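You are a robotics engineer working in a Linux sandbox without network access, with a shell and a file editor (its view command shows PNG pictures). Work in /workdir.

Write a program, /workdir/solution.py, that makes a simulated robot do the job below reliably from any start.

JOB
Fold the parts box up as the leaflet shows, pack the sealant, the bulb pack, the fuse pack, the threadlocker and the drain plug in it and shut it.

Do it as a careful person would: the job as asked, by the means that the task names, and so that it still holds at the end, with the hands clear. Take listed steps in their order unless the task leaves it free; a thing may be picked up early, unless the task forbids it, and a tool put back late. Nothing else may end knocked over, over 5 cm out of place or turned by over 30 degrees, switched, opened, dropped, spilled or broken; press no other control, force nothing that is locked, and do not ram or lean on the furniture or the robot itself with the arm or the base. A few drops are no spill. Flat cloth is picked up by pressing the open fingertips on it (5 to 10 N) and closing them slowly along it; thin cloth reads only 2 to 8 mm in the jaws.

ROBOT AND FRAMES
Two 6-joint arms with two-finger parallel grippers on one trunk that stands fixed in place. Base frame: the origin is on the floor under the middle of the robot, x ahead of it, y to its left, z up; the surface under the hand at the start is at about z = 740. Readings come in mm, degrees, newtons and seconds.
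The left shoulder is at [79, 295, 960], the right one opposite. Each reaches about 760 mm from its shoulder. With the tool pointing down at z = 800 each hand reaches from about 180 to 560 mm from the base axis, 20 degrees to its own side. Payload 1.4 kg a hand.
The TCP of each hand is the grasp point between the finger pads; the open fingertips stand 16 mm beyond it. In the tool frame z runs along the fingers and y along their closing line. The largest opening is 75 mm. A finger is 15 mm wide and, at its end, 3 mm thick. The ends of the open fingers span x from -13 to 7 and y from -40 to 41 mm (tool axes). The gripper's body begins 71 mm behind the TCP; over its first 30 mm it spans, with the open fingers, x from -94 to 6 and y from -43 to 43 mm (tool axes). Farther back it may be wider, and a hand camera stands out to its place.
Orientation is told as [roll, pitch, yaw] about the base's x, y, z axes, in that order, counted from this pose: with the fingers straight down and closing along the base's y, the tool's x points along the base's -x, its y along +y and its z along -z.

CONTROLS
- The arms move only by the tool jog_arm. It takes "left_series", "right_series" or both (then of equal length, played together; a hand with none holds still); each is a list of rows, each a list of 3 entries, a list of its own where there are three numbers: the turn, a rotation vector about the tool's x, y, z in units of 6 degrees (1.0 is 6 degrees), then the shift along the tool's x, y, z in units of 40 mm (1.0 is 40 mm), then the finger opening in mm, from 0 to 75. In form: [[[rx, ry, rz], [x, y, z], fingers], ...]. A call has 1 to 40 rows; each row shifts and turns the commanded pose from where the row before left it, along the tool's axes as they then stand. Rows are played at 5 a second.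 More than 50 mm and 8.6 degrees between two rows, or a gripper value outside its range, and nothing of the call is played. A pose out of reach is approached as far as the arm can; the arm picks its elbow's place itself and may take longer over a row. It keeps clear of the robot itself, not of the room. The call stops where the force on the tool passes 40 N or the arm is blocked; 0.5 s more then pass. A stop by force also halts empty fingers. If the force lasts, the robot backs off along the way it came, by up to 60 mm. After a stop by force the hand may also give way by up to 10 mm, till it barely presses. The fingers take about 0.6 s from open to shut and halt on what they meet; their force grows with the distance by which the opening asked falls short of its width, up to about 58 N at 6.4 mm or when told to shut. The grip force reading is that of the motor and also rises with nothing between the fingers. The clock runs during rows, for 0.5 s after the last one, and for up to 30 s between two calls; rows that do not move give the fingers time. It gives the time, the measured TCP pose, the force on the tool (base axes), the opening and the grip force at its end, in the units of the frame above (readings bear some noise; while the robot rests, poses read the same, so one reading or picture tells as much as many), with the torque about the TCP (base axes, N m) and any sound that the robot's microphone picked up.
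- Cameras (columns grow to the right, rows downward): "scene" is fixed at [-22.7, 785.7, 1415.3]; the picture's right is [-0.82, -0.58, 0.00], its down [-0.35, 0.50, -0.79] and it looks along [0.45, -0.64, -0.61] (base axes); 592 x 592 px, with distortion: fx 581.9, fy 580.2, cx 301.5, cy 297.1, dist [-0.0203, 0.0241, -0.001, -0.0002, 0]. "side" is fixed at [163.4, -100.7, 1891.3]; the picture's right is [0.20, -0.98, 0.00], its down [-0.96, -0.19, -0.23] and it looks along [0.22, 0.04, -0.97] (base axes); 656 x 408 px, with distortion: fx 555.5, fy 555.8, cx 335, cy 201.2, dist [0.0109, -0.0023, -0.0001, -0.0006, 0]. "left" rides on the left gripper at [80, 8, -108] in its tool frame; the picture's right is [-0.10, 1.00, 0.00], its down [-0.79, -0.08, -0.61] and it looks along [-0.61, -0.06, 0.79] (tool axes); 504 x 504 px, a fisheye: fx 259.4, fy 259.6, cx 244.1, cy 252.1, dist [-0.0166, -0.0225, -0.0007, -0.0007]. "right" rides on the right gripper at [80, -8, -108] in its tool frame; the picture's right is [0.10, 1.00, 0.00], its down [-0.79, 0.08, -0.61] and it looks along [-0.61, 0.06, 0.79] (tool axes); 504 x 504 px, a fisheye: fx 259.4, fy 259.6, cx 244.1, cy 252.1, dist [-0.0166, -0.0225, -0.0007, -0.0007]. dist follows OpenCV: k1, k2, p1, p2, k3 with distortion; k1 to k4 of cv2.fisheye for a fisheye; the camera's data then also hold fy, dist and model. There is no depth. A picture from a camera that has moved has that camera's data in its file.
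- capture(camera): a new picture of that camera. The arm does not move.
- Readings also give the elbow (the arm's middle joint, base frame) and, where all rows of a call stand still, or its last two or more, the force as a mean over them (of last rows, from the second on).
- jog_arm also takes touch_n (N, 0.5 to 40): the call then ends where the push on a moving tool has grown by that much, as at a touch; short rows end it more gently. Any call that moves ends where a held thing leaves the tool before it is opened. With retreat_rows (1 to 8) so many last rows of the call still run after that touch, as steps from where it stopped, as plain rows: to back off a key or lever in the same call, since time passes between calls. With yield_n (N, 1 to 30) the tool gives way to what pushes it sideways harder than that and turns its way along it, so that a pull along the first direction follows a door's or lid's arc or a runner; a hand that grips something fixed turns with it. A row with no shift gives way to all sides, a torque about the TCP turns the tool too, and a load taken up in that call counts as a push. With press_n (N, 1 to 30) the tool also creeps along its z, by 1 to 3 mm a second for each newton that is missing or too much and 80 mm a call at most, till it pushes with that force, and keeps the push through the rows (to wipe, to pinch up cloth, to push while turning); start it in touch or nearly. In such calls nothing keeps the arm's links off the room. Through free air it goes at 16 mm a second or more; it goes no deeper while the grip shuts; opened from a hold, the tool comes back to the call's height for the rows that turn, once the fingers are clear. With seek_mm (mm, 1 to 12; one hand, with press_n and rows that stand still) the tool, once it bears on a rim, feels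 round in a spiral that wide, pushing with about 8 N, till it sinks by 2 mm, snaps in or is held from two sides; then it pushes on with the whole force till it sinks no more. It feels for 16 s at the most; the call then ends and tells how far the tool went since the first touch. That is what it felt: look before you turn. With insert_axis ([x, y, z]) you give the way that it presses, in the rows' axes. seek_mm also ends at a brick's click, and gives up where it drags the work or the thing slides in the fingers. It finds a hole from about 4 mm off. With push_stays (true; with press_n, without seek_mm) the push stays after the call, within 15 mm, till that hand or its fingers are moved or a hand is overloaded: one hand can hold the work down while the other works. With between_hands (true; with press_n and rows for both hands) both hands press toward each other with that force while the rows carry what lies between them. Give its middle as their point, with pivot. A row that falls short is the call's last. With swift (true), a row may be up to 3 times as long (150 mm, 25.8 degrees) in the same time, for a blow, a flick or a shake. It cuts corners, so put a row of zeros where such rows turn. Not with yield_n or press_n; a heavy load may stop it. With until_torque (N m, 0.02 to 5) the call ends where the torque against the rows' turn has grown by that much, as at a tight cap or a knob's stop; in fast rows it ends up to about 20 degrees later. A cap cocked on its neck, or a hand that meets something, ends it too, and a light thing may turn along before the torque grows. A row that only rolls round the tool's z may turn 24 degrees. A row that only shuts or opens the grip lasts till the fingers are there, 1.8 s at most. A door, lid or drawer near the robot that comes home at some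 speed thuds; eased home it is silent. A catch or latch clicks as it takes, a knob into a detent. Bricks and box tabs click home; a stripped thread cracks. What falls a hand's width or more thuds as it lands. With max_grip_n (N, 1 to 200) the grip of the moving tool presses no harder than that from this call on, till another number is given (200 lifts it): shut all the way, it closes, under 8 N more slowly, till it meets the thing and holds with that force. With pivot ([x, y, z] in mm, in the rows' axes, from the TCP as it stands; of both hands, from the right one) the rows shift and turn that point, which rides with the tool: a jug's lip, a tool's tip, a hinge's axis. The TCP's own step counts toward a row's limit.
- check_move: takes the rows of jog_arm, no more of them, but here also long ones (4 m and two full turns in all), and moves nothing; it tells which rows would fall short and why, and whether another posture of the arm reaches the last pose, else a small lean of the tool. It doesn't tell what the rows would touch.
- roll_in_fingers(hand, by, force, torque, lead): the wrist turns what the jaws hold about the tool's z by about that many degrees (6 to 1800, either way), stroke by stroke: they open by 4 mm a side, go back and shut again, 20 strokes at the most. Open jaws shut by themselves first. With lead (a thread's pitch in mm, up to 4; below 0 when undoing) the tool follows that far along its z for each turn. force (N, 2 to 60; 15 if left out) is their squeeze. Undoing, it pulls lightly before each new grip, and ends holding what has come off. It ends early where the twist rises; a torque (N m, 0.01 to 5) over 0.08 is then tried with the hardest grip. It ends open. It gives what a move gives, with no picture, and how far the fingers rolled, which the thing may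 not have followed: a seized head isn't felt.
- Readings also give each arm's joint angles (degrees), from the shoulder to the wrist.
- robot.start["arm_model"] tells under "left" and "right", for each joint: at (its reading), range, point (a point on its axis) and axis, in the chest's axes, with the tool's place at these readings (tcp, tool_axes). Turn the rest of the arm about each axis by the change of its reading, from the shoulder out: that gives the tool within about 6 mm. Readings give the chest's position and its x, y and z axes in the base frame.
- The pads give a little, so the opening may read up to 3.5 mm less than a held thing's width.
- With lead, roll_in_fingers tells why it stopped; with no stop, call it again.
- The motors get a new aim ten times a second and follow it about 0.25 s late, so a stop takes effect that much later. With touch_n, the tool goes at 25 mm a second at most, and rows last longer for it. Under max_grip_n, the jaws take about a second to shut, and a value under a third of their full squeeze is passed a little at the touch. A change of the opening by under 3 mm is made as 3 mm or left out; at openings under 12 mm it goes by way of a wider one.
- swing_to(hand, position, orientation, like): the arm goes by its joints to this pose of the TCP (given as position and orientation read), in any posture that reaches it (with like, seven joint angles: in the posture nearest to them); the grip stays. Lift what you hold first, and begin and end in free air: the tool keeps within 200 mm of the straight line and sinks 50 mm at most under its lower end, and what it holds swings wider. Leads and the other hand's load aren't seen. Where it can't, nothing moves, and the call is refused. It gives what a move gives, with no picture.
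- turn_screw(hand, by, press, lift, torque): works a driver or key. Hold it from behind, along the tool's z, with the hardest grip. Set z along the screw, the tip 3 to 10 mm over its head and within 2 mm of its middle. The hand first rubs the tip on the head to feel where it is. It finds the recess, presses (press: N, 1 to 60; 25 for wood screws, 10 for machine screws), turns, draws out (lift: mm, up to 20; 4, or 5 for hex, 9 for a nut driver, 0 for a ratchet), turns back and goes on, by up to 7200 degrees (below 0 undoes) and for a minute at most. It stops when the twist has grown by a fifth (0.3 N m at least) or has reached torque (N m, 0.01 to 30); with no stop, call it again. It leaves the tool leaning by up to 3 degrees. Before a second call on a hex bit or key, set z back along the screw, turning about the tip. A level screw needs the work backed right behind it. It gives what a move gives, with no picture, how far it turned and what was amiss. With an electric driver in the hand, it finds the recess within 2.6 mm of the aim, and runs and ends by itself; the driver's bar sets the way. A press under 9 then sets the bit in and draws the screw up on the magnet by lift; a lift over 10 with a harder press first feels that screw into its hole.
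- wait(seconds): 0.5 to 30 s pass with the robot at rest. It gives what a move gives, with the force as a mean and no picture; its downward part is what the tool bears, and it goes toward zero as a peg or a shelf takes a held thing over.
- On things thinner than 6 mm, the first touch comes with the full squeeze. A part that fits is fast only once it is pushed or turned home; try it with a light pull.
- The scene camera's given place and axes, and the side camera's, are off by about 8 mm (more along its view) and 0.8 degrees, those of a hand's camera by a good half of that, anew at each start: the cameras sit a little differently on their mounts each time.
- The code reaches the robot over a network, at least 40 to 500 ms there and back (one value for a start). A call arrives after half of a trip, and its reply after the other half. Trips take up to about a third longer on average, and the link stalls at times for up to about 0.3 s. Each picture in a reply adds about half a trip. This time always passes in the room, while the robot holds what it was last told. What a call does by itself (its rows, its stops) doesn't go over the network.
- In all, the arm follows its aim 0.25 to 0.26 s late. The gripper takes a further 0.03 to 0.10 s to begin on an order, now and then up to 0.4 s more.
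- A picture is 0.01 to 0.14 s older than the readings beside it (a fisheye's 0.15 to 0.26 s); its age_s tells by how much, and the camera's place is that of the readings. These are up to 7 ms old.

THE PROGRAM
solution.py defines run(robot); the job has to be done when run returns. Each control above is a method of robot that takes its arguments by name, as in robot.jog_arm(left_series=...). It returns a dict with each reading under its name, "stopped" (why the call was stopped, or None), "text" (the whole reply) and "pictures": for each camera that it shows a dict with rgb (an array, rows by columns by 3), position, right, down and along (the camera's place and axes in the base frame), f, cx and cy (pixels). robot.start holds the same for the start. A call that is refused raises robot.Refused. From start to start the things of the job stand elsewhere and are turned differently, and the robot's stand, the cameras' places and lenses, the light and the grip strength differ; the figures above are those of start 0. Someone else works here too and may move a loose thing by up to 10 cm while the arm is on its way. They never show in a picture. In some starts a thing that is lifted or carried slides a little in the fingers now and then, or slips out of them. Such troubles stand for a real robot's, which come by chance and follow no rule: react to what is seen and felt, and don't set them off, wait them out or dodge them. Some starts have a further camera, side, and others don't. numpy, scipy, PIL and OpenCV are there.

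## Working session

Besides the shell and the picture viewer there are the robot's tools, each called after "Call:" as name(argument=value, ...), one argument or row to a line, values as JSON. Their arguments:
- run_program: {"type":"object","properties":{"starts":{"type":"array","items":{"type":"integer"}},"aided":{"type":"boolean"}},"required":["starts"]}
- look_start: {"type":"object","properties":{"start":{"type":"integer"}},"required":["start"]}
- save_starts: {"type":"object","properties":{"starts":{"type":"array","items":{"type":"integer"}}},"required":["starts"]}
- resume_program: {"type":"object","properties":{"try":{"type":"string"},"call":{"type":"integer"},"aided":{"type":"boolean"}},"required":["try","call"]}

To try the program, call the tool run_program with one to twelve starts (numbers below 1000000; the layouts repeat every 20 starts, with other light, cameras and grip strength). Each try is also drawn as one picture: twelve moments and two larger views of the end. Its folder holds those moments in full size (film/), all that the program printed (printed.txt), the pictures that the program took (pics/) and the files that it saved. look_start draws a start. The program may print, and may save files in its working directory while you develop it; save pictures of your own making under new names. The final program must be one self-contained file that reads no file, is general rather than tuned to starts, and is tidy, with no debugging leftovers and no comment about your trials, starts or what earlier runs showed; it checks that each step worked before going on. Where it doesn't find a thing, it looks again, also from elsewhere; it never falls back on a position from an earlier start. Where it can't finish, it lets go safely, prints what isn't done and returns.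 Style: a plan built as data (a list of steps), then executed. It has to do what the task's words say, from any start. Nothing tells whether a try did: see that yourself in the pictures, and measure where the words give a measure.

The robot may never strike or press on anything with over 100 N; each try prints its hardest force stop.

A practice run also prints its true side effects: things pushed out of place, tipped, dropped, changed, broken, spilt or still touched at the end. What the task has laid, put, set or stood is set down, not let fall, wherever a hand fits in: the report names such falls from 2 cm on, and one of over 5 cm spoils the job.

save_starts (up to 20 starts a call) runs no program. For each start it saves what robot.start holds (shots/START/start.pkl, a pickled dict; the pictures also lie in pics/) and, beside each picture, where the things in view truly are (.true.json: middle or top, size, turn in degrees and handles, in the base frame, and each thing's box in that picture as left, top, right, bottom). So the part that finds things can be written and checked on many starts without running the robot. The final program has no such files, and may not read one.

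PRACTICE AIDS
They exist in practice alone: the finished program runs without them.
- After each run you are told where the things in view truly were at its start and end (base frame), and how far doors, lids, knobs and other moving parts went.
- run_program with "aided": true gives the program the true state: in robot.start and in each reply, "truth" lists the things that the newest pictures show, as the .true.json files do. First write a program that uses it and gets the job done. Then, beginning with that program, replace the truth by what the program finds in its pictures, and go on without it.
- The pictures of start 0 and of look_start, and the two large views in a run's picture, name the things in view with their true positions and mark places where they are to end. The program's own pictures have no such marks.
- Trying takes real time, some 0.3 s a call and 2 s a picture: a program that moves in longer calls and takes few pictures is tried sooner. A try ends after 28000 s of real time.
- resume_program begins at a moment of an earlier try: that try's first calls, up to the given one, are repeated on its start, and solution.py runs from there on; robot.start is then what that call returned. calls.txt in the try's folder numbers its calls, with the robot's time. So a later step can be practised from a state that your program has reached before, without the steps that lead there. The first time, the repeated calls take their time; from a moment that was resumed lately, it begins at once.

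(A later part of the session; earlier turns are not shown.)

View /workdir/v/m.png

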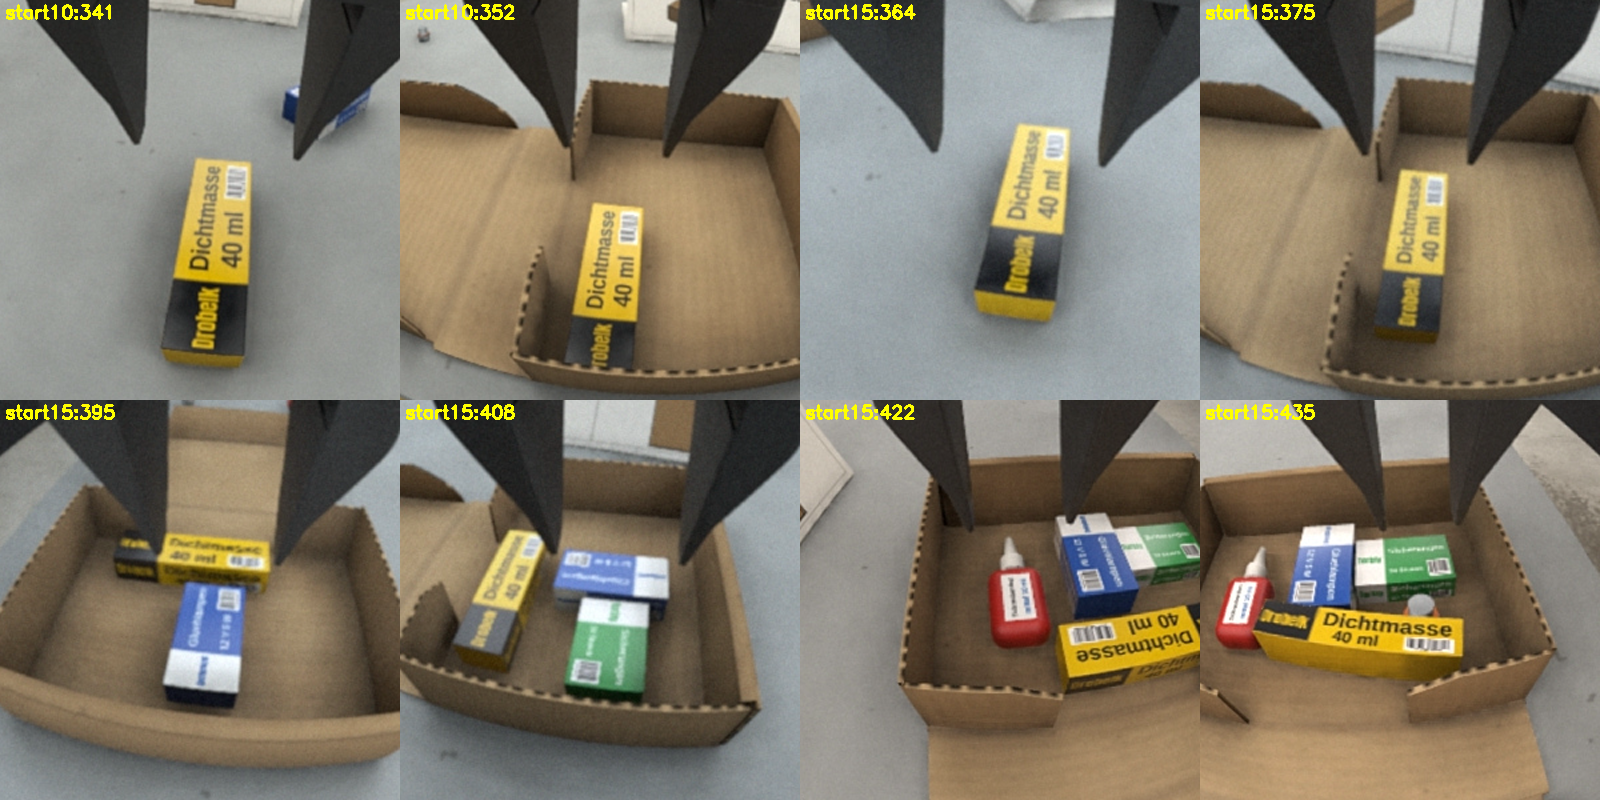

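```bash
cd /workdir/dev && cat > placed.py <<'E'
"""placed.py RUNPREFIX : true places in the box frame after each set-down"""
from lg import *
for d in sorted(sum((glob.glob('/workdir/runs/'+p+'*') for p in sys.argv[1:]),[])):
    L=load2(d.split('/')[-1]);seen={};out=[]
    for i,(n,k,r) in L.items():
        if n!='capture' or not k['extra']['box']: continue
        I={t['name']:t for t in r.get('truth',[])};T=Box(k['extra']['box'].pose);truth_into(T,r.get('truth',[]))
        if 'parts box' not in I: continue
        for name in KINDS:
            if name not in I: continue
            t=I[name];p=apply(inverse(T.pose),apply(frame(rz(t['yaw']),t['centre']),(KINDS[name].grip,0,0)))
            if abs(p[0])<100 and abs(p[1])<80 and (name not in seen or norm(p-seen[name])>3.5):
                w=wrapped(t['yaw']-I['parts box']['yaw']-SLOTS[name][2],180)
                out.append(f"{'*' if name in seen else ''}{name[:2]}#{i}{r1(p[:2]-SLOTS[name][:2])}"+(f"z{p[2]:.0f}" if abs(p[2]-2.8-KINDS[name].height/2)>2 else '')+(f"w{w:.0f}" if abs(w)>4 and name!='drain plug' else ''));seen[name]=p
    if out: print(d.split('/')[-1],' '.join(out).replace(', ',','))
E
python placed.py 072 074 075
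```

```text
072_start0 se#386[-1,-5] bu#399[-11,1] fu#412[-12,2] th#433[-7,2] *se#446[-1,-1] dr#446[-6,0]
074_start1 se#399[42,-3] bu#412[-10,-2]
074_start2 se#358[-3,-3] bu#371[-10,0]
074_start3 se#375[-5,-6] bu#388[-11,-4]
074_start6 se#399[-1,-8] bu#411[-10,1]
075_start10 se#352[-34,-5] bu#365[-6,-2] fu#384[-2,0] th#398[-2,4] dr#411[-1,-2] *se#542[-33,-1] *fu#542[-2,4] *bu#575[-7,-6] *th#575[0,-1]
075_start15 se#375[-5,-2] bu#395[-5,6] fu#408[1,2] th#422[-3,8] *se#435[-6,-13]z18w-12 dr#435[-9,4]
075_start3 se#371[-5,-5] bu#384[-4,-2] fu#404[0,-3] th#418[-3,3] dr#431[-4,1]
075_start5 se#377[-3,-7] bu#389[-1,2] fu#413[-2,0] th#442[-3,6] dr#456[-4,2] *se#599[-8,-25]w15 *fu#599[-1,-16] *th#599[-1,-3]w-10 *dr#599[-2,-24]
```

```bash
cd /workdir/dev && python lg.py 075_start15 424 435 | cut -c1-110;  python lg.py 075_start5 367 377 | cut -c1-110
```

```text
424 cap l true [382, -34] 1 est [382.1 -37.9 740. ] {'flap': 64, 'NWi': 97, 'NFE': 90, 'FW': 90, 'IW': 179, 'F
425 carry:1756 l 2 [-121.7  460.2   28.9] [-78.1 460.1  28.3] miss [-7, 5, 0] F [-1, 0, 2] w 43.6 0.0   
426 carry:1756 l 1 [-114.4  455.2   29.6] [-70.8 454.6  29.3] miss [1, 0, 0] F [-4, -1, 1] w 43.6 0.1   
427 carry:1757 l 3 [-118.7  457.6    3.3] [-75.1 457.3   2.9] miss [-4, 3, -2] F [2, 1, 1] w 43.6 0.1   
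428 carry:1758 l 5 [-107.5  457.5    2.6] [-87.9 457.3   2.4] miss [-4, 3, -3] F [0, 0, 2] w 19.6 13.9   
429 carry:1762 l 4 [-106.3  459.3   39.4] [-86.9 459.1  39.1] miss [-3, 4, 0] F [0, -1, -3] w 19.4 13.5   
430 carry:1763 l 30 [-38.7  24.6  65.6] [-58.1  24.6  65.9] miss [-2, 6, -10] F [-3, 3, 0] w 19.4 13.2   
431 carry:1765 l 5 [-40.4  19.5  27.3] [-60.   19.6  27.5] miss [-4, 1, 0] F [0, 0, 4] w 19.6 10.9   
432 carry:1766 l 5 [-44.1  20.2   6. ] [-63.7  20.4   6.4] miss [-8, 2, -2] F [-1, 0, 7] w 19.6 10.6   
433 carry:1772 l 3 [-41.   20.5   7.1] [-70.5  20.8   8. ] miss [-10, 2, 0] F [-2, 3, 2] w 29.5 0.1   
434 carry:1773 l 8 [-37.4  19.1  80.8] [-66.9  19.5  81.5] miss [-6, 1, -10] F [1, 0, -2] w 29.5 0.0   
435 cap l true [384, -33] 1 est [384.1 -36.7 742.2] {'NS': 90, 'NBE': 87, 'NFE': 90, 'IW': 179, 'FW': 90, 'FBE
367 cap r true [382, -29] 0 est [382.6 -30.5 740. ] {'flap': 66, 'NWi': 97, 'FFE': 90, 'FWi': 98, 'FW': 90, 'F
368 carry:1756 r 2 [ 251.7 -262.9   36.7] [ 199.  -273.8   29.2] miss [1, 1, 0] F [0, 0, 1] w 54.3 0.1   
369 carry:1757 r 3 [ 249.2 -263.3   10.4] [ 196.4 -273.8    3.6] miss [-2, 1, -2] F [-4, -1, 1] w 54.3 0.0   
370 carry:1758 r 5 [ 237.6 -265.7    6.4] [ 208.2 -271.5    2.6] miss [-2, 1, -4] F [1, 0, 1] w 30.2 11.6   
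371 carry:1762 r 4 [ 235.  -264.7   35.4] [ 205.6 -270.6   31.8] miss [-4, 1, -9] F [-5, 0, -3] w 30.2 11.5   
372 carry:1763 r 30 [-13.9  66.5  72. ] [-12.7  36.6  68.3] miss [-1, -3, -8] F [5, 4, -1] w 30.2 11.5   
373 carry:1765 r 5 [-17.3  68.2  27.3] [-15.8  38.2  23.6] miss [-4, -1, -5] F [1, 0, 1] w 30.2 11.2   
374 carry:1766 r 5 [-20.5  65.8  10.6] [-19.   35.9   7. ] miss [-7, -3, -2] F [1, -1, 6] w 30.2 11.1   
375 carry:1772 r 3 [-15.9  74.7  13.1] [-13.9  36.    7.8] miss [-2, 1, 0] F [-2, -2, 0] w 39.1 0.3   
376 carry:1773 r 8 [-14.3  75.6  91.9] [-12.3  36.8  86.9] miss [-1, 2, -4] F [0, -1, -2] w 39.1 0.0   
377 cap r true [382, -29] 0 est [382.7 -25.6 741.4] {'NBE': 86, 'FBE': 86, 'NS': 90, 'IW': 179, 'FS': 90, 'FW'
```

```bash
cd /workdir/dev && cat > jumps.py <<'E'
"""jumps.py RUNPREFIX : things that moved without being carried"""
from lg import *
import os
for d in sorted(sum((glob.glob('/workdir/runs/'+p+'*') for p in sys.argv[1:]),[])):
    if not os.path.exists(d+'/log2.pkl'): continue
    try: L=load2(d.split('/')[-1])
    except Exception as e: continue
    seen={};out=[];acts={}
    for i,(n,k,r) in L.items():
        if n!='capture':
            for a in acts.values(): a.add(k['at'].split(':')[0])
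            continue
        for t in r.get('truth',[]):
            name=t['name']
            if name not in KINDS and name not in('parts box','leaflet'): continue
            p=np.array(t['centre'])
            if name in seen and norm(p-seen[name][1])>(14 if name=='parts box' else 5) and not acts[name]&({'slide_to_station'} if name=='parts box' else {'carry','draw_nearer'}): out.append(f"{name[:4]}#{seen[name][0]}-{i}{r1(p-seen[name][1])}{sorted(acts[name])[:3]}")
            seen[name]=(i,p);acts[name]=set()
    if out: print(d.split('/')[-1],' '.join(out).replace(', ',','))
E
python jumps.py 05 06 07
```

```text
061_start2 drai#56-58[-45,33,0]['go_over']
064_start0 part#113-119[4,15,0]['break_crease'] part#312-337[0,6,36]['hook_tabs','roll_front'] part#337-339[29,27,62]['go_to'] part#339-343[15,-30,-94]['go_to'] part#349-352[-30,8,-5]['back_off','raise_hand']
067_start0 bulb#68-70[-85,-1,0]['go_over'] part#119-125[5,16,0]['break_crease'] part#280-303[0,5,35]['hook_tabs','roll_front'] part#303-307[47,38,58]['go_to'] part#307-311[-5,-55,-86]['go_to']
067_start1 part#113-119[3,14,0]['break_crease'] part#272-296[0,6,38]['approach','hook_tabs','roll_front'] part#296-300[43,30,53]['go_to'] part#300-305[-6,-43,-91]['back_off','go_to','raise_hand']
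067_start2 part#251-276[0,2,21]['hook_tabs','roll_front'] part#276-280[0,-2,-21]['go_to'] part#284-310[0,6,39]['approach','hook_tabs','roll_front'] part#310-312[30,33,63]['go_to'] part#312-317[-24,-55,-102]['back_off','go_to','raise_hand']
067_start3 thre#55-57[82,-20,0]['go_over'] part#93-99[3,17,0]['break_crease'] part#251-275[0,1,15]['approach','hook_tabs','roll_front'] part#275-277[0,-1,-15]['go_to']
069_start3 part#110-112[4,15,0]['crack_iw']
074_start1 part#120-126[3,16,0]['break_crease']
074_start3 thre#67-69[22,-50,0]['go_over'] part#99-105[4,18,0]['break_crease']
075_start10 part#79-85[4,14,-1]['break_crease'] part#519-523[14,-91,0]['approach','free_front','go_to'] seal#519-523[12,-90,0]['approach','free_front','go_to'] bulb#519-523[15,-89,0]['approach','free_front','go_to'] fuse#519-523[14,-91,0]['approach','free_front','go_to'] thre#519-523[14,-86,0]['approach','free_front','go_to'] drai#519-523[13,-89,0]['approach','free_front','go_to'] bulb#540-542[1,-5,0]['go_over'] fuse#540-542[2,-5,0]['go_over'] drai#540-542[0,-6,0]['go_over'] seal#569-571[7,5,0]['go_over'] fuse#569-571[3,5,0]['go_over'] drai#569-571[6,5,0]['go_over'] part#573-575[-41,35,0]['go_over'] seal#573-575[-53,16,0]['go_over'] bulb#573-575[-32,31,0]['go_over'] fuse#573-575[-31,17,0]['go_over'] thre#573-575[-39,46,0]['go_over'] drai#573-575[-42,17,0]['go_over']
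075_start18 part#79-85[5,-18,0]['break_crease']
075_start3 part#84-90[4,18,0]['break_crease']
075_start5 seal#571-599[-4,-18,0]['shut_lid'] fuse#571-599[2,-16,0]['shut_lid'] thre#571-599[-1,-7,0]['shut_lid'] drai#571-599[3,-26,0]['shut_lid']
```

```bash
cd /workdir/dev && cat > step.py <<'E'
"""step.py RUN index [occurrence] : the calls of one plan step"""
import sys,re,glob,subprocess
d=sorted(glob.glob('/workdir/runs/'+sys.argv[1]))[-1];H=[(int(m[1]),int(m[2])) for l in open(d+'/notes.txt') if (m:=re.match(r'\[(\d+)\] @(\d+)',l))]+[(0,9999)]
k=[j for j,h in enumerate(H) if h[0]==int(sys.argv[2])][int(sys.argv[3]) if sys.argv[3:] else 0]
subprocess.run(['python','lg.py',sys.argv[1],str(H[k][1]+1),str(H[k+1][1])]+sys.argv[4:])
E
for a in "075_start18 8" "075_start5 8 0" "075_start5 8 1" "075_start3 8"; do echo $a; python step.py $a | grep -v go_to | cut -c1-120; done
```

```text
075_start18 8
146 approach:1206 l 18 [-93.4 -59.2  33.7] [-162.4  -59.    37.3] miss [-1, 1, -3] F [1, 0, 2] w 69.0 0.0   
147 cap l true [392, 29] 0 est [389.8  27.6 740.8] {'IW': 24, 'flap': 19, 'FS': 95}
148 break_crease:1358 l 2 [-93.9 -59.3   8.5] [-162.8  -58.9   12.1] miss [-1, 1, -2] F [-2, -1, 2] w 69.0 0.1   
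149 break_crease:1359 l 6 [-93.3 -60.9   1. ] [-161.7  -60.9   -3.5] miss [0, -1, -1] F [-5, 3, 30] w 68.6 0.2   
150 break_crease:1360 l 5 [-92.5 -61.1   1.1] [-152.5  -61.3   -3.3] miss [0, -1, -1] F [-10, 0, 26] w 60.1 16.8   
151 break_crease:1361 l 14 [-90.2 -60.5   1.5] [-106.1  -61.2   12.7] miss [18, -1, -13] F [-6, -4, 22] w 19.5 0.1   
152 break_crease:1362 l 17 [-95.6 -60.   48.7] [-156.4  -59.7   82.2] miss [-3, 0, -3] F [4, 3, -1] w 69.4 0.0   
153 cap l true [391, 30] 0 est [388.8  29.9 740.3] {'NS': 5, 'IW': 24, 'flap': 19, 'FS': 95}
075_start5 8 0
155 approach:1206 r 19 [-163.   -59.9   38.7] [-93.4 -59.7  35.5] miss [-1, 0, -1] F [1, 0, 2] w 69.7 0.1   
156 cap r true [379, -30] 0 est [376.3 -26.4 739.3] {'IW': 23, 'flap': 20, 'FS': 95}
157 break_crease:1358 r 2 [-163.   -61.4   11. ] [-93.4 -61.1   7.6] miss [-1, -1, -3] F [-2, -2, 1] w 69.7 0.0   
158 break_crease:1359 r 6 [-160.6  -62.3   -2.8] [-91.5 -62.1   2. ] miss [1, -2, 0] F [-6, 2, 29] w 69.3 0.1   
159 break_crease:1360 r 5 [-152.6  -62.6   -2. ] [-91.  -62.3   2.2] miss [0, -2, 0] F [-11, 0, 29] w 61.8 15.9   
160 break_crease:1361 r 14 [-89.  -61.5   3.1] [-88.6 -61.5   2.9] miss [27, -2, -17] F [-2, -1, 20] w 0.4 0.1   
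161 break_crease:1362 r 17 [-154.   -60.1   81.9] [-93.2 -60.4  48.7] miss [-1, 0, -3] F [4, 2, 0] w 69.2 0.0   
162 cap r true [377, -31] -1 est [373.7 -29.1 739.6] {'NS': 2, 'IW': 23, 'flap': 20, 'FS': 95}
163 look_down_on_box:1186 r 8 [ -6.4 -14.8 157.3] [  7.2 -19.6 157.4] miss [0, 3, -3] F [0, 1, -2] w 14.4 0.0   
164 cap r true [377, -31] -1 est [379.4 -29.6 739.8] {'FS': 95, 'FFE': -39, 'NS': 2, 'flap': 20, 'IW': 23, 'FBE': -42}
075_start5 8 1
165 approach:1206 r 11 [-162.   -62.9   38.8] [-92.3 -62.8  35.7] miss [0, -3, -1] F [1, -2, 2] w 69.7 0.2   
166 cap r true [377, -31] -1 est [375.1 -28.  739.2] {'NS': 2, 'IW': 23, 'flap': 20, 'FS': 95}
167 break_crease:1358 r 2 [-162.2  -63.7   13.5] [-92.5 -63.5  10.5] miss [0, -4, 0] F [1, 0, 2] w 69.7 0.0   
168 break_crease:1359 r 6 [-162.   -63.8   -2.1] [-93.  -63.5   2. ] miss [0, -4, 0] F [-6, 2, 30] w 69.2 0.0   
169 break_crease:1360 r 5 [-152.9  -64.2   -2.1] [-92.4 -63.8   2.1] miss [-1, -4, 0] F [-11, -1, 28] w 60.6 15.1   
170 break_crease:1361 r 14 [-134.   -63.6   34.5] [-94.7 -62.9   2.6] miss [1, -3, -2] F [-5, 0, 24] w 50.7 8.8   
171 break_crease:1362 r 17 [-155.2  -62.2   83.4] [-94.4 -62.3  50.2] miss [-2, -2, -2] F [3, 1, -1] w 69.3 0.2   
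172 cap r true [380, -30] 0 est [376.2 -28.4 740. ] {'NS': 21, 'IW': 23, 'flap': 20, 'FS': 95}
075_start3 8
143 approach:1206 r 19 [-164.5  -63.9   38.1] [-95.3 -64.   34.7] miss [-3, -4, -2] F [0, -1, 1] w 69.3 0.0   
144 cap r true [376, -32] -1 est [372.6 -30.8 740.1] {'IW': 23, 'flap': 20, 'FS': 95}
145 break_crease:1358 r 2 [-164.4  -62.6   12.9] [-95.2 -62.7   9.7] miss [-3, -3, -1] F [1, -1, 2] w 69.3 0.1   
146 break_crease:1359 r 6 [-164.9  -65.8   -0.4] [-95.9 -65.4   1.6] miss [-3, -6, 1] F [0, 0, 30] w 69.1 0.0   
147 break_crease:1360 r 5 [-156.2  -65.5   -0.1] [-97.2 -65.1   1.9] miss [-5, -5, 1] F [-6, 1, 30] w 59.0 6.4   
148 break_crease:1361 r 14 [-138.   -65.4   33.7] [-100.5  -65.     2.4] miss [-3, -5, -2] F [-10, -1, 24] w 48.8 7.3   
149 break_crease:1362 r 17 [-154.9  -62.6   82.6] [-93.8 -62.6  49. ] miss [-1, -3, -3] F [3, 2, -1] w 69.7 0.1   
150 cap r true [375, -32] -2 est [371.  -31.8 740.3] {'NS': 17, 'IW': 23, 'flap': 20, 'FS': 95}
```

```bash
cd /workdir/dev && cat > cracks.py <<'E'
from lg import *
import os
R={}
for d in sorted(sum((glob.glob('/workdir/runs/'+p+'*') for p in sys.argv[2:]),[])):
    if not os.path.exists(d+'/log2.pkl'): continue
    L=load2(d.split('/')[-1])
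    for i,(n,k,r) in L.items():
        if n=='jog_arm' and k['at'].startswith('break_crease') and k.get('max_grip_n',200)<100:
            h='left' if 'left_series' in k else 'right';j=i
            while j in L and L[j][0]!='capture': j+=1
            if j not in L or 'spans' not in L[j][1]: continue
            name=list(L[j][1]['spans'])[0];P=PANELS[name];B=inverse(k['extra']['box'].pose);o=[]
            for c in range(i-1,j-1):
                a=arms_of(L[c][1],L[c][2])[h];f=apply(B@a.pose,[fingertip(1,a.width),fingertip(-1,a.width)]);u=(f-P.hinge)@P.outward;s=np.argsort(u);F=B[:3,:3]@a.force
                o.append(f"{u[s[0]]:5.1f} {u[s[1]]-P.length:5.1f} dz{f[s[1],2]-f[s[0],2]:4.1f} w{a.width:.0f} g{L[c][2][h+'_finger_force']:2.0f} F{F@P.outward:3.0f}")
            T=Box(k['extra']['box'].pose);g=truth_into(T,L[j][2].get('truth',[]))
            R.setdefault(name,[]).append(f"{d[14:].replace('_start','.'):7s}"+' |'.join(o[1:])+f" -> {g.get(name,-1):.0f}")
for n in R:
    if short(n) in sys.argv[1].split(','): print(n);print('\n'.join(R[n]))
E
python cracks.py NS,FWi 067 07
```

```text
far wing
067.0  -13.2  -4.0 dz-3.1 w55 g12 F  5 |-11.8 -26.9 dz26.3 w40 g16 F  8 -> 18
067.1  -11.6  -4.2 dz-3.2 w53 g15 F  3 |-10.9 -26.1 dz26.4 w40 g17 F  5 -> 19
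067.2   -8.1  -3.9 dz-3.0 w50 g14 F  4 |-10.4 -25.2 dz26.5 w41 g16 F  8 -> 19
067.3   -9.8  -5.9 dz-2.8 w50 g14 F  5 |-10.6 -25.6 dz26.7 w41 g15 F  8 -> 18
074.1   -9.8  -2.9 dz-2.8 w53 g16 F  6 |-10.1 -25.3 dz26.5 w40 g17 F  7 -> 19
074.2  -11.6  -5.0 dz-3.0 w53 g14 F  5 |-12.2 -27.2 dz26.3 w41 g16 F  9 -> 18
074.3  -10.6  -5.6 dz-2.9 w51 g14 F  5 |-10.7 -25.2 dz26.9 w41 g15 F  6 -> 18
074.4  -11.5  -4.5 dz-2.9 w53 g15 F  6 | -8.2 -23.5 dz26.9 w41 g16 F  7 -> 20
074.5  -10.8  -5.1 dz-2.7 w52 g15 F  5 |-11.2 -25.7 dz26.6 w41 g14 F 11 -> 18
074.6  -11.4  -4.6 dz-3.2 w53 g14 F  5 | -9.5 -24.0 dz27.3 w42 g 8 F  8 -> 20
075.10  -9.4  -3.1 dz-2.7 w52 g16 F  1 |-16.3 -53.4 dz 6.5 w11 g 0 F  3 -> 7
075.10 -10.6  -5.1 dz-3.1 w52 g16 F  6 | -9.8 -24.3 dz26.6 w41 g16 F  9 -> 22
075.15  -8.5  -3.9 dz-2.9 w51 g15 F  4 |-10.7 -24.9 dz26.3 w41 g14 F  6 -> 18
075.18 -13.1  -4.5 dz-3.3 w55 g17 F  7 |-10.9 -25.8 dz26.8 w41 g12 F  7 -> 19
075.3  -10.6  -5.1 dz-3.2 w52 g15 F  5 |-10.7 -25.2 dz27.0 w41 g14 F  8 -> 19
075.5   -9.3  -4.9 dz-3.0 w50 g15 F  3 | -9.1 -24.0 dz26.8 w41 g15 F  8 -> 18
near side
067.0   -7.3  -0.3 dz-2.1 w60 g14 F  8 | -3.9 -18.9 dz31.1 w49 g 4 F 14 -> 16
067.1   -5.7  -0.4 dz-2.3 w59 g14 F  7 | -3.7 -19.1 dz30.6 w49 g 8 F  9 -> 17
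067.2   -6.7  -2.8 dz-3.7 w57 g16 F  9 | -5.5 -20.6 dz30.5 w49 g15 F  6 -> 16
067.3   -3.8   1.5 dz-2.0 w59 g 8 F  5 | -0.0 -16.1 dz31.1 w49 g14 F  5 -> 17
074.1   -7.7  -1.3 dz-2.2 w60 g15 F  8 | -6.4 -21.4 dz30.5 w49 g 5 F 11 -> 16
074.2   -8.6  -3.0 dz-4.1 w59 g14 F  8 | -6.1 -20.9 dz30.6 w49 g 6 F 11 -> 16
074.3   -4.3  -0.1 dz-2.0 w58 g14 F  7 | -1.7 -17.3 dz31.6 w49 g 7 F 12 -> 17
074.4   -4.7   0.8 dz-2.0 w59 g14 F  7 | -2.1 -17.6 dz31.1 w49 g16 F 11 -> 18
074.5   -9.3  -2.3 dz-4.3 w61 g16 F 10 | -7.5 -49.2 dz 8.4 w14 g 0 F  5 -> 18
074.6   -8.2  -2.5 dz-4.3 w59 g14 F 10 | -7.4 -21.4 dz31.5 w50 g 7 F  9 -> 17
075.10  -8.1  -2.7 dz-4.3 w59 g16 F  8 | -4.5 -19.9 dz30.3 w49 g16 F 11 -> 15
075.15  -3.8   0.7 dz-2.0 w58 g 9 F  8 | -2.2 -17.6 dz31.0 w49 g14 F  7 -> 16
075.18  -9.0  -2.4 dz-4.4 w60 g17 F 10 |-11.3 -48.8 dz11.2 w20 g 0 F  6 -> 5
075.3   -4.3   1.3 dz-2.0 w59 g 6 F  6 | -1.0 -16.9 dz31.3 w49 g 7 F 10 -> 17
075.5  -10.5  -2.3 dz-4.2 w62 g16 F 11 |-12.9 -65.9 dz 0.2 w0 g 0 F  2 -> 2
075.5   -9.1  -2.0 dz-4.2 w61 g15 F 11 | -6.8 -20.9 dz32.0 w51 g 9 F  5 -> 21
```

```bash
cd /workdir/dev && for a in "075_start3 9 0" "075_start3 9 1" "075_start10 9"; do echo $a; python step.py $a | grep fold_over | cut -c1-110 | sed 's/fold_over://'; done
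```

```text
075_start3 9 0
159 1395 r 4 [-164.4  -53.    11. ] [-90.8 -50.5   7.4] miss [-3, -3, 2] F [-2, -3, 8] w 73.7 0.0   
160 1396 r 12 [-128.4  -52.7   42.4] [-54.5 -49.9  31.4] miss [-26, -2, -2] F [-14, -2, 6] w 74.8 4.
161 1398 r 2 [-126.6  -53.4   43.1] [-52.9 -50.7  30.7] miss [-32, -3, -1] F [-12, -1, 5] w 74.8 4.5
162 1398 r 2 [-121.8  -53.8   44.2] [-47.8 -51.4  32.2] miss [-27, -4, 0] F [-16, -3, 10] w 75.0 5.5
163 1398 r 2 [-120.7  -53.6   43.8] [-46.7 -51.1  32.1] miss [-26, -3, 0] F [-16, -4, 12] w 75.0 6.1
164 1398 r 2 [-59.8 -51.9  29.4] [ 14.6 -49.8  34.9] miss [26, -2, -2] F [-12, -2, 5] w 74.6 4.9   
165 1398 r 2 [-56.5 -48.7  34.3] [ 17.7 -46.8  39.5] miss [29, 1, 2] F [-5, -1, 1] w 74.4 2.2   
166 1398 r 2 [-60.1 -48.5  35.9] [ 13.8 -46.4  40.8] miss [25, 2, 4] F [1, 2, 1] w 74.1 1.4   
167 1398 r 3 [-60.6 -48.3  34.6] [ 13.2 -46.6  35.5] miss [15, 2, 5] F [-3, -1, 6] w 73.9 0.6   
168 1398 r 1 [-68.3 -47.6  31.7] [  5.6 -44.8  30.7] miss [7, 3, 1] F [0, -1, 4] w 73.9 0.4   
169 1398 r 1 [-77.9 -50.4  30.3] [ -4.1 -47.8  27.1] miss [-2, 0, -2] F [2, -1, -1] w 73.9 0.6   
170 1400 r 8 [-67.  -53.8  19.4] [  7.3 -51.4  15.5] miss [-1, -4, -3] F [-8, -1, 17] w 74.4 3.1   
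172 1406 r 17 [-117.7  -50.5   86.5] [-44.  -48.1  83.6] miss [0, 0, -2] F [0, 0, -2] w 73.7 0.1   
075_start3 9 1
178 1395 r 4 [-116.5  -52.2   37.9] [-42.5 -49.5  34.5] miss [-2, -2, -2] F [1, 0, 2] w 74.1 0.0   
179 1396 r 3 [-100.6  -51.3   37.6] [-26.6 -48.9  35.3] miss [2, -1, -2] F [-6, -1, 1] w 74.1 0.7   
180 1398 r 2 [-91.1 -51.3  36.1] [-16.8 -48.6  34.3] miss [3, -1, -3] F [-7, -1, 1] w 74.4 0.7   
181 1398 r 1 [-92.5 -50.6  39.7] [-18.5 -48.3  36.8] miss [2, 0, 0] F [-2, 0, -4] w 74.1 0.5   
182 1398 r 2 [-83.8 -51.1  36. ] [ -9.5 -48.6  33.9] miss [2, -1, 0] F [-5, 1, 2] w 74.4 1.1   
183 1398 r 3 [-76.6 -51.5  30.3] [ -2.3 -49.   27.2] miss [-1, -1, -2] F [-6, 0, 4] w 74.4 1.2   
184 1400 r 8 [-69.7 -53.   22.1] [  4.9 -50.3  17.8] miss [-3, -3, -1] F [-9, 0, 18] w 74.8 3.1   
185 1404 r 3 [-66.6 -53.2  16.2] [  8.1 -50.1  12.9] miss [0, -3, -6] F [-6, 0, 19] w 74.8 3.1   
187 1406 r 18 [-117.8  -51.    87.7] [-43.9 -48.2  84.5] miss [0, -1, -1] F [0, -2, -2] w 74.1 0.1  
075_start10 9
165 1395 r 4 [-167.8  -52.4    9.6] [-93.8 -49.8   6.5] miss [-5, -2, 0] F [-1, -1, 6] w 74.1 0.1   
166 1396 r 13 [-127.6  -54.    43.5] [-53.4 -51.1  33.8] miss [-25, -3, 0] F [-7, 1, 1] w 74.9 4.0  
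167 1398 r 2 [-125.8  -54.3   44.3] [-52.  -51.5  32.1] miss [-31, -4, 0] F [-12, -2, 7] w 74.9 3.7 
168 1398 r 2 [-94.5 -51.6  41.1] [-20.  -49.6  37.7] miss [0, -2, 2] F [-8, -2, 4] w 74.6 2.2   
169 1398 r 2 [-69.  -51.   31.8] [  5.5 -48.7  34.8] miss [17, -1, -1] F [-9, -1, 5] w 74.6 2.6   
170 1398 r 2 [-70.8 -50.3  34.3] [  3.5 -48.1  35.1] miss [15, 0, 0] F [-3, 1, 0] w 74.4 1.6   
171 1398 r 1 [-74.3 -48.8  36.6] [  0.1 -46.7  37.1] miss [11, 1, 2] F [3, 1, 2] w 74.4 0.3   
172 1398 r 3 [-77.5 -48.7  31.7] [ -3.3 -45.8  27.8] miss [-2, 2, -1] F [-6, -2, 4] w 74.4 1.0   
173 1400 r 8 [-68.6 -51.1  22.1] [  6.2 -48.7  18.8] miss [-2, -1, 0] F [-10, 0, 17] w 74.9 3.0   
174 1404 r 3 [-67.  -51.3  19.5] [  7.8 -48.2  16.9] miss [-1, -1, -3] F [-8, 1, 19] w 74.9 3.2   
176 1406 r 18 [-121.   -51.8   88.2] [-47.  -49.3  84.9] miss [-3, -1, 0] F [0, -1, -2] w 74.1 0.0  
```

```bash
cd /workdir/dev && for a in "075_start3 6" "075_start3 18" "075_start3 19"; do echo $a; python step.py $a | grep fold_over | cut -c1-90 | sed 's/fold_over://' | head -5; done; python step.py 075_start7 1 | tail -12 | cut -c1-200; sed -n '/^CHEST/,/^def gap_to_balls/p' ../src/p1_geometry.py
```

```text
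075_start3 6
123 1395 r 4 [103.4 -51.5  10.4] [159.3 -51.2  10.5] miss [-3, -1, 1] F [0, 1, 2
124 1396 r 13 [ 43.3 -50.   40.4] [ 99.4 -50.3  39.4] miss [-4, 0, 0] F [6, -2, 
125 1398 r 2 [ 39.9 -50.4  37.9] [ 96.2 -50.8  38.4] miss [2, 0, -1] F [5, -1, 2
126 1398 r 2 [ 32.4 -51.   35.4] [ 88.7 -50.9  36.4] miss [3, -1, 0] F [6, 0, 3]
127 1398 r 3 [ 18.6 -51.4  29.5] [ 74.9 -51.1  29.5] miss [-1, -1, -3] F [6, 0, 
075_start3 18
310 1395 l 4 [-90.7 251.8   6.6] [-156.3  251.7    7.9] miss [-6, 3, -3] F [-1, 
311 1396 l 12 [-50.5 253.7  34.5] [-116.8  253.8   39. ] miss [-18, 5, -3] F [-7
312 1398 l 2 [-46.7 253.9  33.9] [-112.6  253.7   39.4] miss [-23, 6, -3] F [-9,
313 1398 l 2 [-13.7 251.5  39.2] [-79.7 252.   37. ] miss [10, 3, -1] F [-8, 0, 
314 1398 l 1 [-12.2 250.5  43.2] [-78.1 250.6  39.7] miss [12, 2, 2] F [1, 1, -2
075_start3 19
326 1395 l 4 [146.9 251.7   5.8] [ 91.2 251.9   6.1] miss [-3, 4, -3] F [0, -1, 
327 1396 l 12 [ 94.  249.2  38.8] [ 37.9 248.8  39.7] miss [-4, 1, -1] F [7, 1, 
328 1398 l 2 [ 87.6 249.7  37.3] [ 31.5 249.3  37.6] miss [-2, 1, -2] F [5, 1, 2
329 1398 l 2 [ 74.6 251.2  30.9] [ 18.5 251.2  32.2] miss [-6, 3, -5] F [6, -1, 
330 1398 l 1 [ 75.5 250.1  31.7] [ 19.6 250.1  32.8] miss [-5, 2, -4] F [0, 0, -
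88 carry:1773 r 6 [-173.1 -350.2   51.9] [-200.5 -397.    52.1] miss [-1, -1, -1] F [0, 0, -1] w 54.2 0.0   
89 cap r true [304, 31] 30 est [304.1  30.5 740. ] {}
90 slide_to_station:1281 r 22 [ -31.8 -159.5   70.5] [  28.7 -159.8   70.1] miss [-2, 0, -1] F [-4, 0, 0] w 60.5 0.2   
91 slide_to_station:1281 l 19 [ 68.5 222.9  72.2] [ 14.4 248.2  72.1] miss [-1, 1, 1] F [2, -1, 1] w 59.8 0.1   
92 slide_to_station:1283 l 3 [ 66.1 224.   11.8] [ 12.  249.5  12.2] miss [-3, 2, 0] F [1, 1, 2] w 59.8 0.0   
92 slide_to_station:1283 r 3 [ -30.5 -158.4    8.9] [  30.  -158.2    9. ] miss [0, 1, -3] F [1, 1, 1] w 60.5 0.0   
93 slide_to_station:1283 l 4 [ 65.4 224.2   5.2] [ 11.3 249.8   5.8] miss [-4, 2, 2] F [-2, 2, 10] w 59.8 0.0  ["row 3 (row 3: the arm would meet the robot's body; short by 19.0 mm and 4.0 degrees)"] 
93 slide_to_station:1283 r 4 [ -31.5 -158.3    3. ] [  29.  -158.1    2.7] miss [-1, 1, -1] F [0, 0, 9] w 60.5 0.1  ["row 3 (row 3: the arm would meet the robot's body; short by 19.0 mm and 4.0 degree
96 back_off:1104 l 3 [ 65.6 224.3   5.2] [ 11.5 249.8   5.8] miss [0, 0, 0] F [-1, 0, 3] w 59.8 0.0   
97 back_off:1108 l 6 [ 74.6 238.8  73.9] [ 20.5 264.3  74.4] miss [1, -1, 1] F [-1, -1, -2] w 59.8 0.0   
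98 back_off:1104 r 3 [ -38.3 -158.8    4.9] [  33.9 -158.8    4.4] miss [-1, -1, 2] F [0, -1, 1] w 72.2 0.1   
99 back_off:1108 r 6 [ -37.7 -178.    70.8] [  34.5 -177.5   70.3] miss [-1, -1, -1] F [-1, 1, -2] w 72.2 0.1   
CHEST_PLATE = (vec(-200, -430, 800), vec(150, 430, 850))


def arm_chain(side, q):
    """The tool's pose, the joints' places from the shoulder out, and the wrist link's axes."""
    swing = rz(-side * q[0])
    shoulder = vec(60, 300 * side, 960) + 20 * swing[:, 0]
    elbow = shoulder + UPPER_ARM * (swing @ ry(q[1]))[:, 2]
    wrist = elbow + FOREARM * (swing @ ry(q[1] + q[2] - ELBOW_BEND))[:, 2]
    link = swing @ ry(q[1] + q[2] + q[3])
    cuff = wrist + WRIST * link[:, 2]
    R = link @ rx(-side * (q[4] - 90)) @ rz(-side * q[5])
    return frame(R, cuff + R @ vec(HAND_OFFSET, 0, HAND)), (shoulder, elbow, wrist, cuff), link


def forward(side, q):
    return arm_chain(side, q)[0]


def joints_for(side, T):
    """The joint angles for a tool pose, and how far they stay from their ends (below 0: too far)."""
    R = T[:3, :3]
    cuff = T[:3, 3] - R @ vec(HAND_OFFSET, 0, HAND) - vec(60, 300 * side, 960)
    swing = math.degrees(math.atan2(cuff[1], cuff[0]))
    local = rz(-swing) @ R
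    aside = math.degrees(math.asin(min(1.0, max(-1.0, local[1, 2]))))
    pitch = math.degrees(math.atan2(local[0, 2], local[2, 2])) % 360
    rest = (ry(pitch) @ rx(-aside)).T @ local
    c, s = cos_sin(pitch)
    out, up = math.hypot(cuff[0], cuff[1]) - 20 - WRIST * s, cuff[2] - WRIST * c
    bend = (out * out + up * up - UPPER_ARM ** 2 - FOREARM ** 2) / (2 * UPPER_ARM * FOREARM)
    bend = math.acos(min(1.0, max(-1.0, bend)))
    lift = math.degrees(math.atan2(out, up)
                        - math.atan2(FOREARM * math.sin(bend), UPPER_ARM + FOREARM * math.cos(bend)))
    elbow = math.degrees(bend) + ELBOW_BEND
    q = vec(-side * swing, lift, elbow, pitch - lift - elbow, 90 + side * aside, -side * heading(rest))
    stretch = math.degrees(bend) - 15 - max(0.0, math.hypot(out, up) - UPPER_ARM - FOREARM)
    return q, min((q - JOINT_RANGE[:, 0]).min(), (JOINT_RANGE[:, 1] - q).min(), stretch)


def jacobian(side, q, at):
    """How the tool's point `at` moves with each joint, in metres per radian."""
    here = apply(forward(side, q), at)
    moved = [apply(forward(side, q + 1e-3 * step), at) for step in np.eye(6)]
    return (np.array(moved) - here).T / (1000 * math.radians(1e-3))


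def beads(a, b, count, radius):
    return np.c_[np.linspace(a, b, count), np.full(count, radius)]


FINGER_BALLS = np.array([[1, 1, 12, 4], [-3, 3, 2, 7], [-1, 6, -16, 8], [-22, 6, -16, 9], [-5, 13, -38, 13],
                         [-30, 13, -40, 13], [-55, 13, -48, 10], [-82, 13, -55, 11.0]])
BODY_BALLS = np.vstack([[[x, y, -70, 15] for x in (-7, -44, -81) for y in (-33, 0, 33)], [[-82, 0, -98, 17]],
                        beads((-44, 0, -105), (-44, 0, -165), 3, 30), beads((0, 0, -123), (60, 7, -123), 4, 8),
                        [[88, 8, -120, 20]]])
FINGER_BALL_COUNT = 2 * len(FINGER_BALLS)
HAND_BALL_COUNT = FINGER_BALL_COUNT + len(BODY_BALLS)


def arm_balls(side, q, opening):
    """Balls (x, y, z, radius) that cover the fingers, the hand and the arm, in that order."""
    T, (shoulder, elbow, wrist, cuff), link = arm_chain(side, q)
    finger = FINGER_BALLS + vec(0, opening / 2, 0, 0)
    hand = np.vstack([finger, finger * vec(1, -1, 1, 1), BODY_BALLS * vec(1, side, 1, 1)])
    hand[:, :3] = apply(T, hand[:, :3])
    crook = elbow - 60 * (rz(-side * q[0]) @ ry(q[1] + q[2]))[:, 0]
    housings = [[*(wrist + link @ vec(-40, 0, 35)), 30], [*(wrist + 35 * link[:, 2]), 28],
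                [*(cuff - 50 * link[:, 0]), 32], [*(cuff - 72 * link[:, 0]), 32]]
    return np.vstack([hand, housings, beads(crook, wrist, 7, 30), beads(shoulder, elbow, 6, 36)[2:]])


def gap_to_balls(balls, others):
```

```bash
cd /workdir/dev && grep -l "left the tool" ../runs/0{6,7}*/notes.txt | while read f; do grep -H "STOP.*carry" $f | cut -c1-220; done; sed -n '/^\[1\]/,/^\[2\]/p' ../runs/074_start3/notes.txt | cut -c1-200; python lg.py 074_start3 55 70 | cut -c1-150
```

```text
../runs/074_start3/notes.txt:   STOP 50 carry:1748 stopped in row 9 (left hand): the held thing left the tool; the commanded pose is now the measured one
[1] @42 t107 make room and bring the blank near [343, -167] 3
  #45 drai 0.89 at [562, 269] e[2, 0] 0
   STOP 50 carry:1748 stopped in row 9 (left hand): the held thing left the tool; the commanded pose is now the measured one
  ! While trying to make room and bring the blank near: a move was cut short: stopped in row 9 (left hand): the held thing left the tool; the commanded pose is now the measured one.
  FAILED
[1] @52 t160 make room and bring the blank near [343, -167] 3
  #54 drai 0.74 at [565, 307] e[1, 1] 0
  #56 drai 0.78 at [565, 306] e[1, 0] 0
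  #67 drai 0.85 at [555, 413] e[2, 3] 0
  #69 thre 0.47 at [520, 151] e[3, -1] -2
  #71 thre 0.59 at [518, 153] e[1, 1] 0
  #82 thre 0.59 at [452, 427] e[2, 2] -2
[2] @96 t250 break the crease of the inner wall [378, -48] 0
55 go_over:1726 l 4 [249.5 489.   49.8] [232.6 435.5  49.9] miss [-3, -1, -4] F [6, 1, 0] w 56.1 0.1   
56 cap l true [343, -167] 3 est [ 343.2 -166.8  740. ] {}
57 carry:1741 l 2 [247.3 482.1  29.7] [234.2 440.1  29.5] miss [-2, -1, 1] F [-4, 0, 1] w 44.0 0.0   
58 carry:1741 l 1 [248.  482.7  28.1] [234.5 440.9  28.3] miss [-2, -1, -1] F [0, 0, 0] w 44.0 0.1   
59 carry:1742 l 3 [250.4 483.2   5.7] [237.2 441.2   5.5] miss [1, 0, 1] F [3, 0, 2] w 44.0 0.0   
60 carry:1743 l 5 [245.5 472.    2.1] [239.5 452.7   1.9] miss [-1, 0, -3] F [1, 0, 1] w 20.2 6.3   
61 carry:1747 l 4 [242.3 470.9  34.7] [236.4 451.6  34.6] miss [-4, -1, -4] F [0, 1, -2] w 20.2 6.1   
62 carry:1748 l 8 [241.  579.8  39. ] [240.2 559.6  38.9] miss [-3, -2, 0] F [-8, -2, 0] w 20.2 6.4   
63 carry:1750 l 2 [241. 580.  23.] [240.3 559.8  22.9] miss [-3, -2, -2] F [0, -1, 2] w 20.2 6.0   
64 carry:1751 l 5 [236.4 579.5   1.6] [235.7 559.5   1.5] miss [-7, -2, -3] F [-5, -2, 3] w 20.0 10.0   
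65 carry:1757 l 3 [244.2 592.7   4.6] [242.5 548.7   4.2] miss [0, -1, -1] F [-2, -1, 0] w 44.0 0.0   
66 carry:1758 l 6 [240.2 592.   50. ] [238.5 548.1  49.8] miss [-4, -1, -4] F [-1, 0, -2] w 44.0 0.0   
67 cap l true [343, -167] 3 est [ 343.2 -166.8  740. ] {}
68 go_over:1726 l 10 [173.2 390.9  51.2] [165.9 323.3  50.6] miss [-2, -3, -3] F [7, -2, 0] w 68.0 0.0   
69 cap l true [343, -167] 3 est [ 343.2 -166.8  740. ] {}
70 go_over:1726 l 6 [194.3 340.1  53.8] [186.9 272.5  53.7] miss [-1, -3, 0] F [-5, 3, 0] w 68.0 0.1   
```

```bash
cd /workdir/dev && cat > flip.py <<'E'
from lg import *
import os
def gather(name):
    D=[]
    for d in sorted(glob.glob('/workdir/runs/07[45]*')+glob.glob('/workdir/runs/067*')):
        L=load2(d.split('/')[-1]);last=[e for e in L.values() if e[1]['extra']['box']][0][1]['extra']['arms'];V=[];t0=None
        for i,(n,k,r) in L.items():
            if n!='capture': continue
            t={x['name']:x for x in r.get('truth',[])}.get(name)
            if not k['extra']['box']:
                for h in last: k['extra']['arms'][h]['errors']=last[h]['errors']
                v=view_at(L[i]);t0=t or t0
                if v.eye[2]>TABLE+200: V.append(v)
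            elif t and L[i-1][1]['at'].startswith('go_over') and norm(view_at(L[i]).eye-t['centre'])<260: D.append((d[14:],i,[view_at(L[i])],t))
        if t0: D.append((d[14:],0,V,t0))
    return D
def test(kind,D):
    o=[]
    for d,i,V,t in D:
        P=frame(rz(t['yaw']),t['centre']);a=fit_thing(kind,V,P[:3,3],t['yaw']);b=fit_thing(kind,V,apply(P,(0.3*kind.length,0,0)),t['yaw']+180)
        o.append(f"{'n' if i else ''}{100*a[0]:.0f}/{100*b[0]:.0f}"+(f"!{norm((a[1]-P)[:2,3]):.0f}" if norm((a[1]-P)[:2,3])>7 else ''))
    print(' '.join(o))
if __name__=='__main__':
    D=gather('sealant');K=KINDS['sealant'];test(K,D)
    for w in (1,2.5): test(K._replace(shapes=K.shapes+[(slab(-49,-24,3.5,22,22),w,0)]),D)
    for n in('bulb pack','fuse pack'): test(KINDS[n],gather(n))
E
grep -n "def high_views" -A3 ../src/p45_calib.py; grep -n "def view_of" -A5 ../src/p45_calib.py; time python flip.py
```

```text
15:def high_views(shots):
16-    return [view for view in map(view_of, shots) if view.eye[2] > TABLE + 270]
17-
18-
10:def view_of(shot):
11-    balls = np.vstack([arm.balls_at(read + arm.offsets, width) for arm, (read, width) in shot.postures.items()])
12-    return View(shot.picture, shot.arm.pose_at(shot.postures[shot.arm][0] + shot.arm.offsets) @ shot.arm.camera, balls)
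13-
14-
15-def high_views(shots):Traceback (most recent call last):
  File "/workdir/dev/flip.py", line 24, in <module>
    D=gather('sealant');K=KINDS['sealant'];test(K,D)
                                           ~~~~^^^^^
  File "/workdir/dev/flip.py", line 21, in test
    o.append(f"{'n' if i else ''}{100*a[0]:.0f}/{100*b[0]:.0f}"+(f"!{norm((a[1]-P)[:2,3]):.0f}" if norm((a[1]-P)[:2,3])>7 else ''))
                                                                                                         ~~~~^~
TypeError: unsupported operand type(s) for -: 'NoneType' and 'float'

real	0m29.606s
user	0m28.552s
sys	0m1.206s
```

```bash
cd /workdir/dev && sed -i 's/TABLE+200: V/TABLE+270: V/; s/        o.append(f"{.n. if i/        if a[1] is None: o.append(f"{d}:{i}");continue\n&/' flip.py && time python flip.py
```

```text
n71/74 63/57 n56/67 67/46 66/56 69/54 n55/67 n63/69!10 n50/40!11 67/46 n66/56 66/57 n82/72 69/55 n69/50 n82/76 65/57 n76/63!9 n77/64 n75/64 n76/63 n75/64 n76/64 n76/64!9 n77/64 n76/64 n76/64 n76/63!9 n75/63!9 n76/64 n76/64!9 n76/63 n76/64 n76/63!8 n76/63!9 n76/64!9 60/55 n67/67 074_start6:57 n73/68 58/62 n72/64 n11/10!14 n66/67 n64/63 n66/67 n67/65 62/52 n65/54 66/59 n60/66 54/44 n81/73 69/55 n49/59 n59/51 61/55 075_start7:65 n82/81 69/69
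n70/71 65/57 n58/64 70/48 69/55 72/60 n57/64 n63/64!10 n52/41!11 70/49 n70/53 69/55 n86/71 72/60 n70/48 n87/72 68/56 n77/61!10 n78/62 n76/62 n77/61 n76/62 n78/62 n77/62!9 n78/62 n77/62 n78/62 n77/61!9 n77/61!9 n78/62 n77/62!9 n77/62 n77/62 n78/62!8 n78/62!9 n76/62!9 64/55 n68/64 074_start6:57 n73/65 61/59 n77/61 n11/7!14 n65/64 n69/61 n70/63 n71/63 65/50 n70/51 68/60 n60/61 54/46 n86/71 72/60 n51/57 n66/49 65/55 075_start7:65 n84/75 71/65
n64/66 65/57 n57/58 71/50 71/54 73/63 n57/58 n59/59!10 n52/41!11 71/50 n72/48 71/53 n87/68 73/64 n68/44 n88/65 69/52 n76/57!10 n77/58 n74/57!8 n77/57 n74/57 n77/58 n75/57!9 n77/58 n75/58 n76/58 n77/58!10 n75/57!9 n76/58 n76/57!9 n77/57 n75/58 n77/57 n77/57!9 n75/57!9 67/53 n65/60 074_start6:57 n69/62 61/56 n80/55 n12/7!13 n63/59 n71/59 n72/59 n74/59 64/47 n72/46 68/58 n57/56 53/47 n87/68 73/64 n51/53 n69/44 67/53 075_start7:65 n84/67 71/60
067_start0:58 n62/51 n49/30 65/49 067_start1:72 n73/45 65/33 52/22 58/42 074_start1:72 n73/44 n64/33 n78/56 65/33 074_start2:348 n81/44 66/28 074_start3:364 n58/37 58/42 n56/23 n43/21!8 73/39 n77/58 074_start5:383 074_start5:390 074_start5:392 074_start5:399 074_start5:401 074_start5:408 074_start5:412 074_start5:419 074_start5:421 074_start5:428 074_start5:435 074_start5:437 074_start5:446 074_start5:454 074_start5:461 074_start5:463 074_start5:470 074_start5:477 074_start5:479 60/31 n49/30 n48/29 55/37 n82/44 075_start10:569 n56/0 n51/21 n45/0 70/32 n56/43 n60/38 56/40 68/31 075_start3:359 n53/35 58/42 n77/57 n54/36 59/31 n47/28 58/44
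n71/60 n77/58 66/49 n61/29 65/41 70/41 58/23 n61/29 n64/46!9 n47/31!8 n70/35 n72/36 n71/36 n72/36 n71/36 n69/35 n71/36 n72/35 n72/36 n71/36 n72/37 n71/36 n70/35 n70/36 n72/36 n71/36 n69/35 n72/36 n69/36 n72/36 n71/35 n69/35 n72/38 n71/36 67/42 n57/24 n70/35 n68/34 n70/35 n72/35 n67/34 n68/33 n69/34 n68/34 n69/34 n69/35 n70/35 n70/35 n69/34 n67/33 n68/34 n68/34 n68/34 n69/34 n70/35 n69/35 n69/35 n67/33 n69/34 70/41 n53/22 n51/18 n49/20 n50/20 n50/19 n50/19 n50/20 n50/20 n50/20 n50/19 n50/19 n50/20 n51/19 n51/20 n50/19 n50/19 n51/21 n51/20 n51/19 n51/19 n50/19 n50/18 59/23 68/30 074_start5:383 n48/0 074_start5:392 n54/19 074_start5:401 n47/0 074_start5:412 074_start5:419 074_start5:421 074_start5:428 n55/20 074_start5:437 074_start5:446 074_start5:454 n53/20 074_start5:463 n50/21 n50/21 074_start5:479 71/56 n64/37 n77/60 n59/42 n60/43 n61/42 n61/42 n61/43 n60/42 n61/43 n60/42 n60/43 n61/43 n60/42 n60/42 n61/42 n61/43 n62/43 n62/43 n63/43 n62/43 n61/42 n59/41 n61/43 n60/42 n61/42 63/47 n65/50 n80/44 n0/0!163 075_start10:569 n52/26 n70/41 n73/45 50/31 n60/33 n69/31 46/28 n46/36 39/31 n53/22 n72/45 n81/45 58/23 075_start5:359 075_start5:367 n73/28 n76/38 70/56 63/43
real	2m56.638s
user	2m53.096s
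sys	0m3.527s
```

```bash
cd /workdir/dev && cat > flip2.py <<'E'
from flip import *
D=gather('sealant');seen={};E=[]
for d,i,V,t in D:
    key=(d,i>0,tuple(np.round(np.array(t['centre'][:2])/30)))
    if key in seen or not any(v.shows(np.array([t['centre']]))[0] for v in V) or (d=='075_start10' and i>500): continue
    seen[key]=1;E.append((d,i,sorted([v for v in V if v.shows(np.array([t['centre']]))[0]],key=lambda v:norm(v.eye-t['centre']))[:3],t))
pickle.dump(E,open('/tmp/seal.pkl','wb'));ims=[]
for d,i,V,t in E:
    v=V[0];P=frame(rz(t['yaw']),[*t['centre'][:2],762]);x,y=np.meshgrid(np.arange(-100,100,.5),np.arange(-30,30,.5));px=v.pixels(apply(P,np.dstack([x,-y,0*x])))
    m=cv2.remap(v.lens['rgb'][...,::-1],px.astype(np.float32),None,cv2.INTER_LINEAR);cv2.putText(m,f'{d}:{i}'.replace('_start','.'),(2,12),0,.45,(255,255,0),1);ims.append(m)
ims+=[0*ims[0]]*(-len(ims)%4);cv2.imwrite('/workdir/v/m.png',np.vstack([np.hstack(ims[k:k+4]) for k in range(0,len(ims),4)]))
E
python flip2.py
```

```text
(no output)
```

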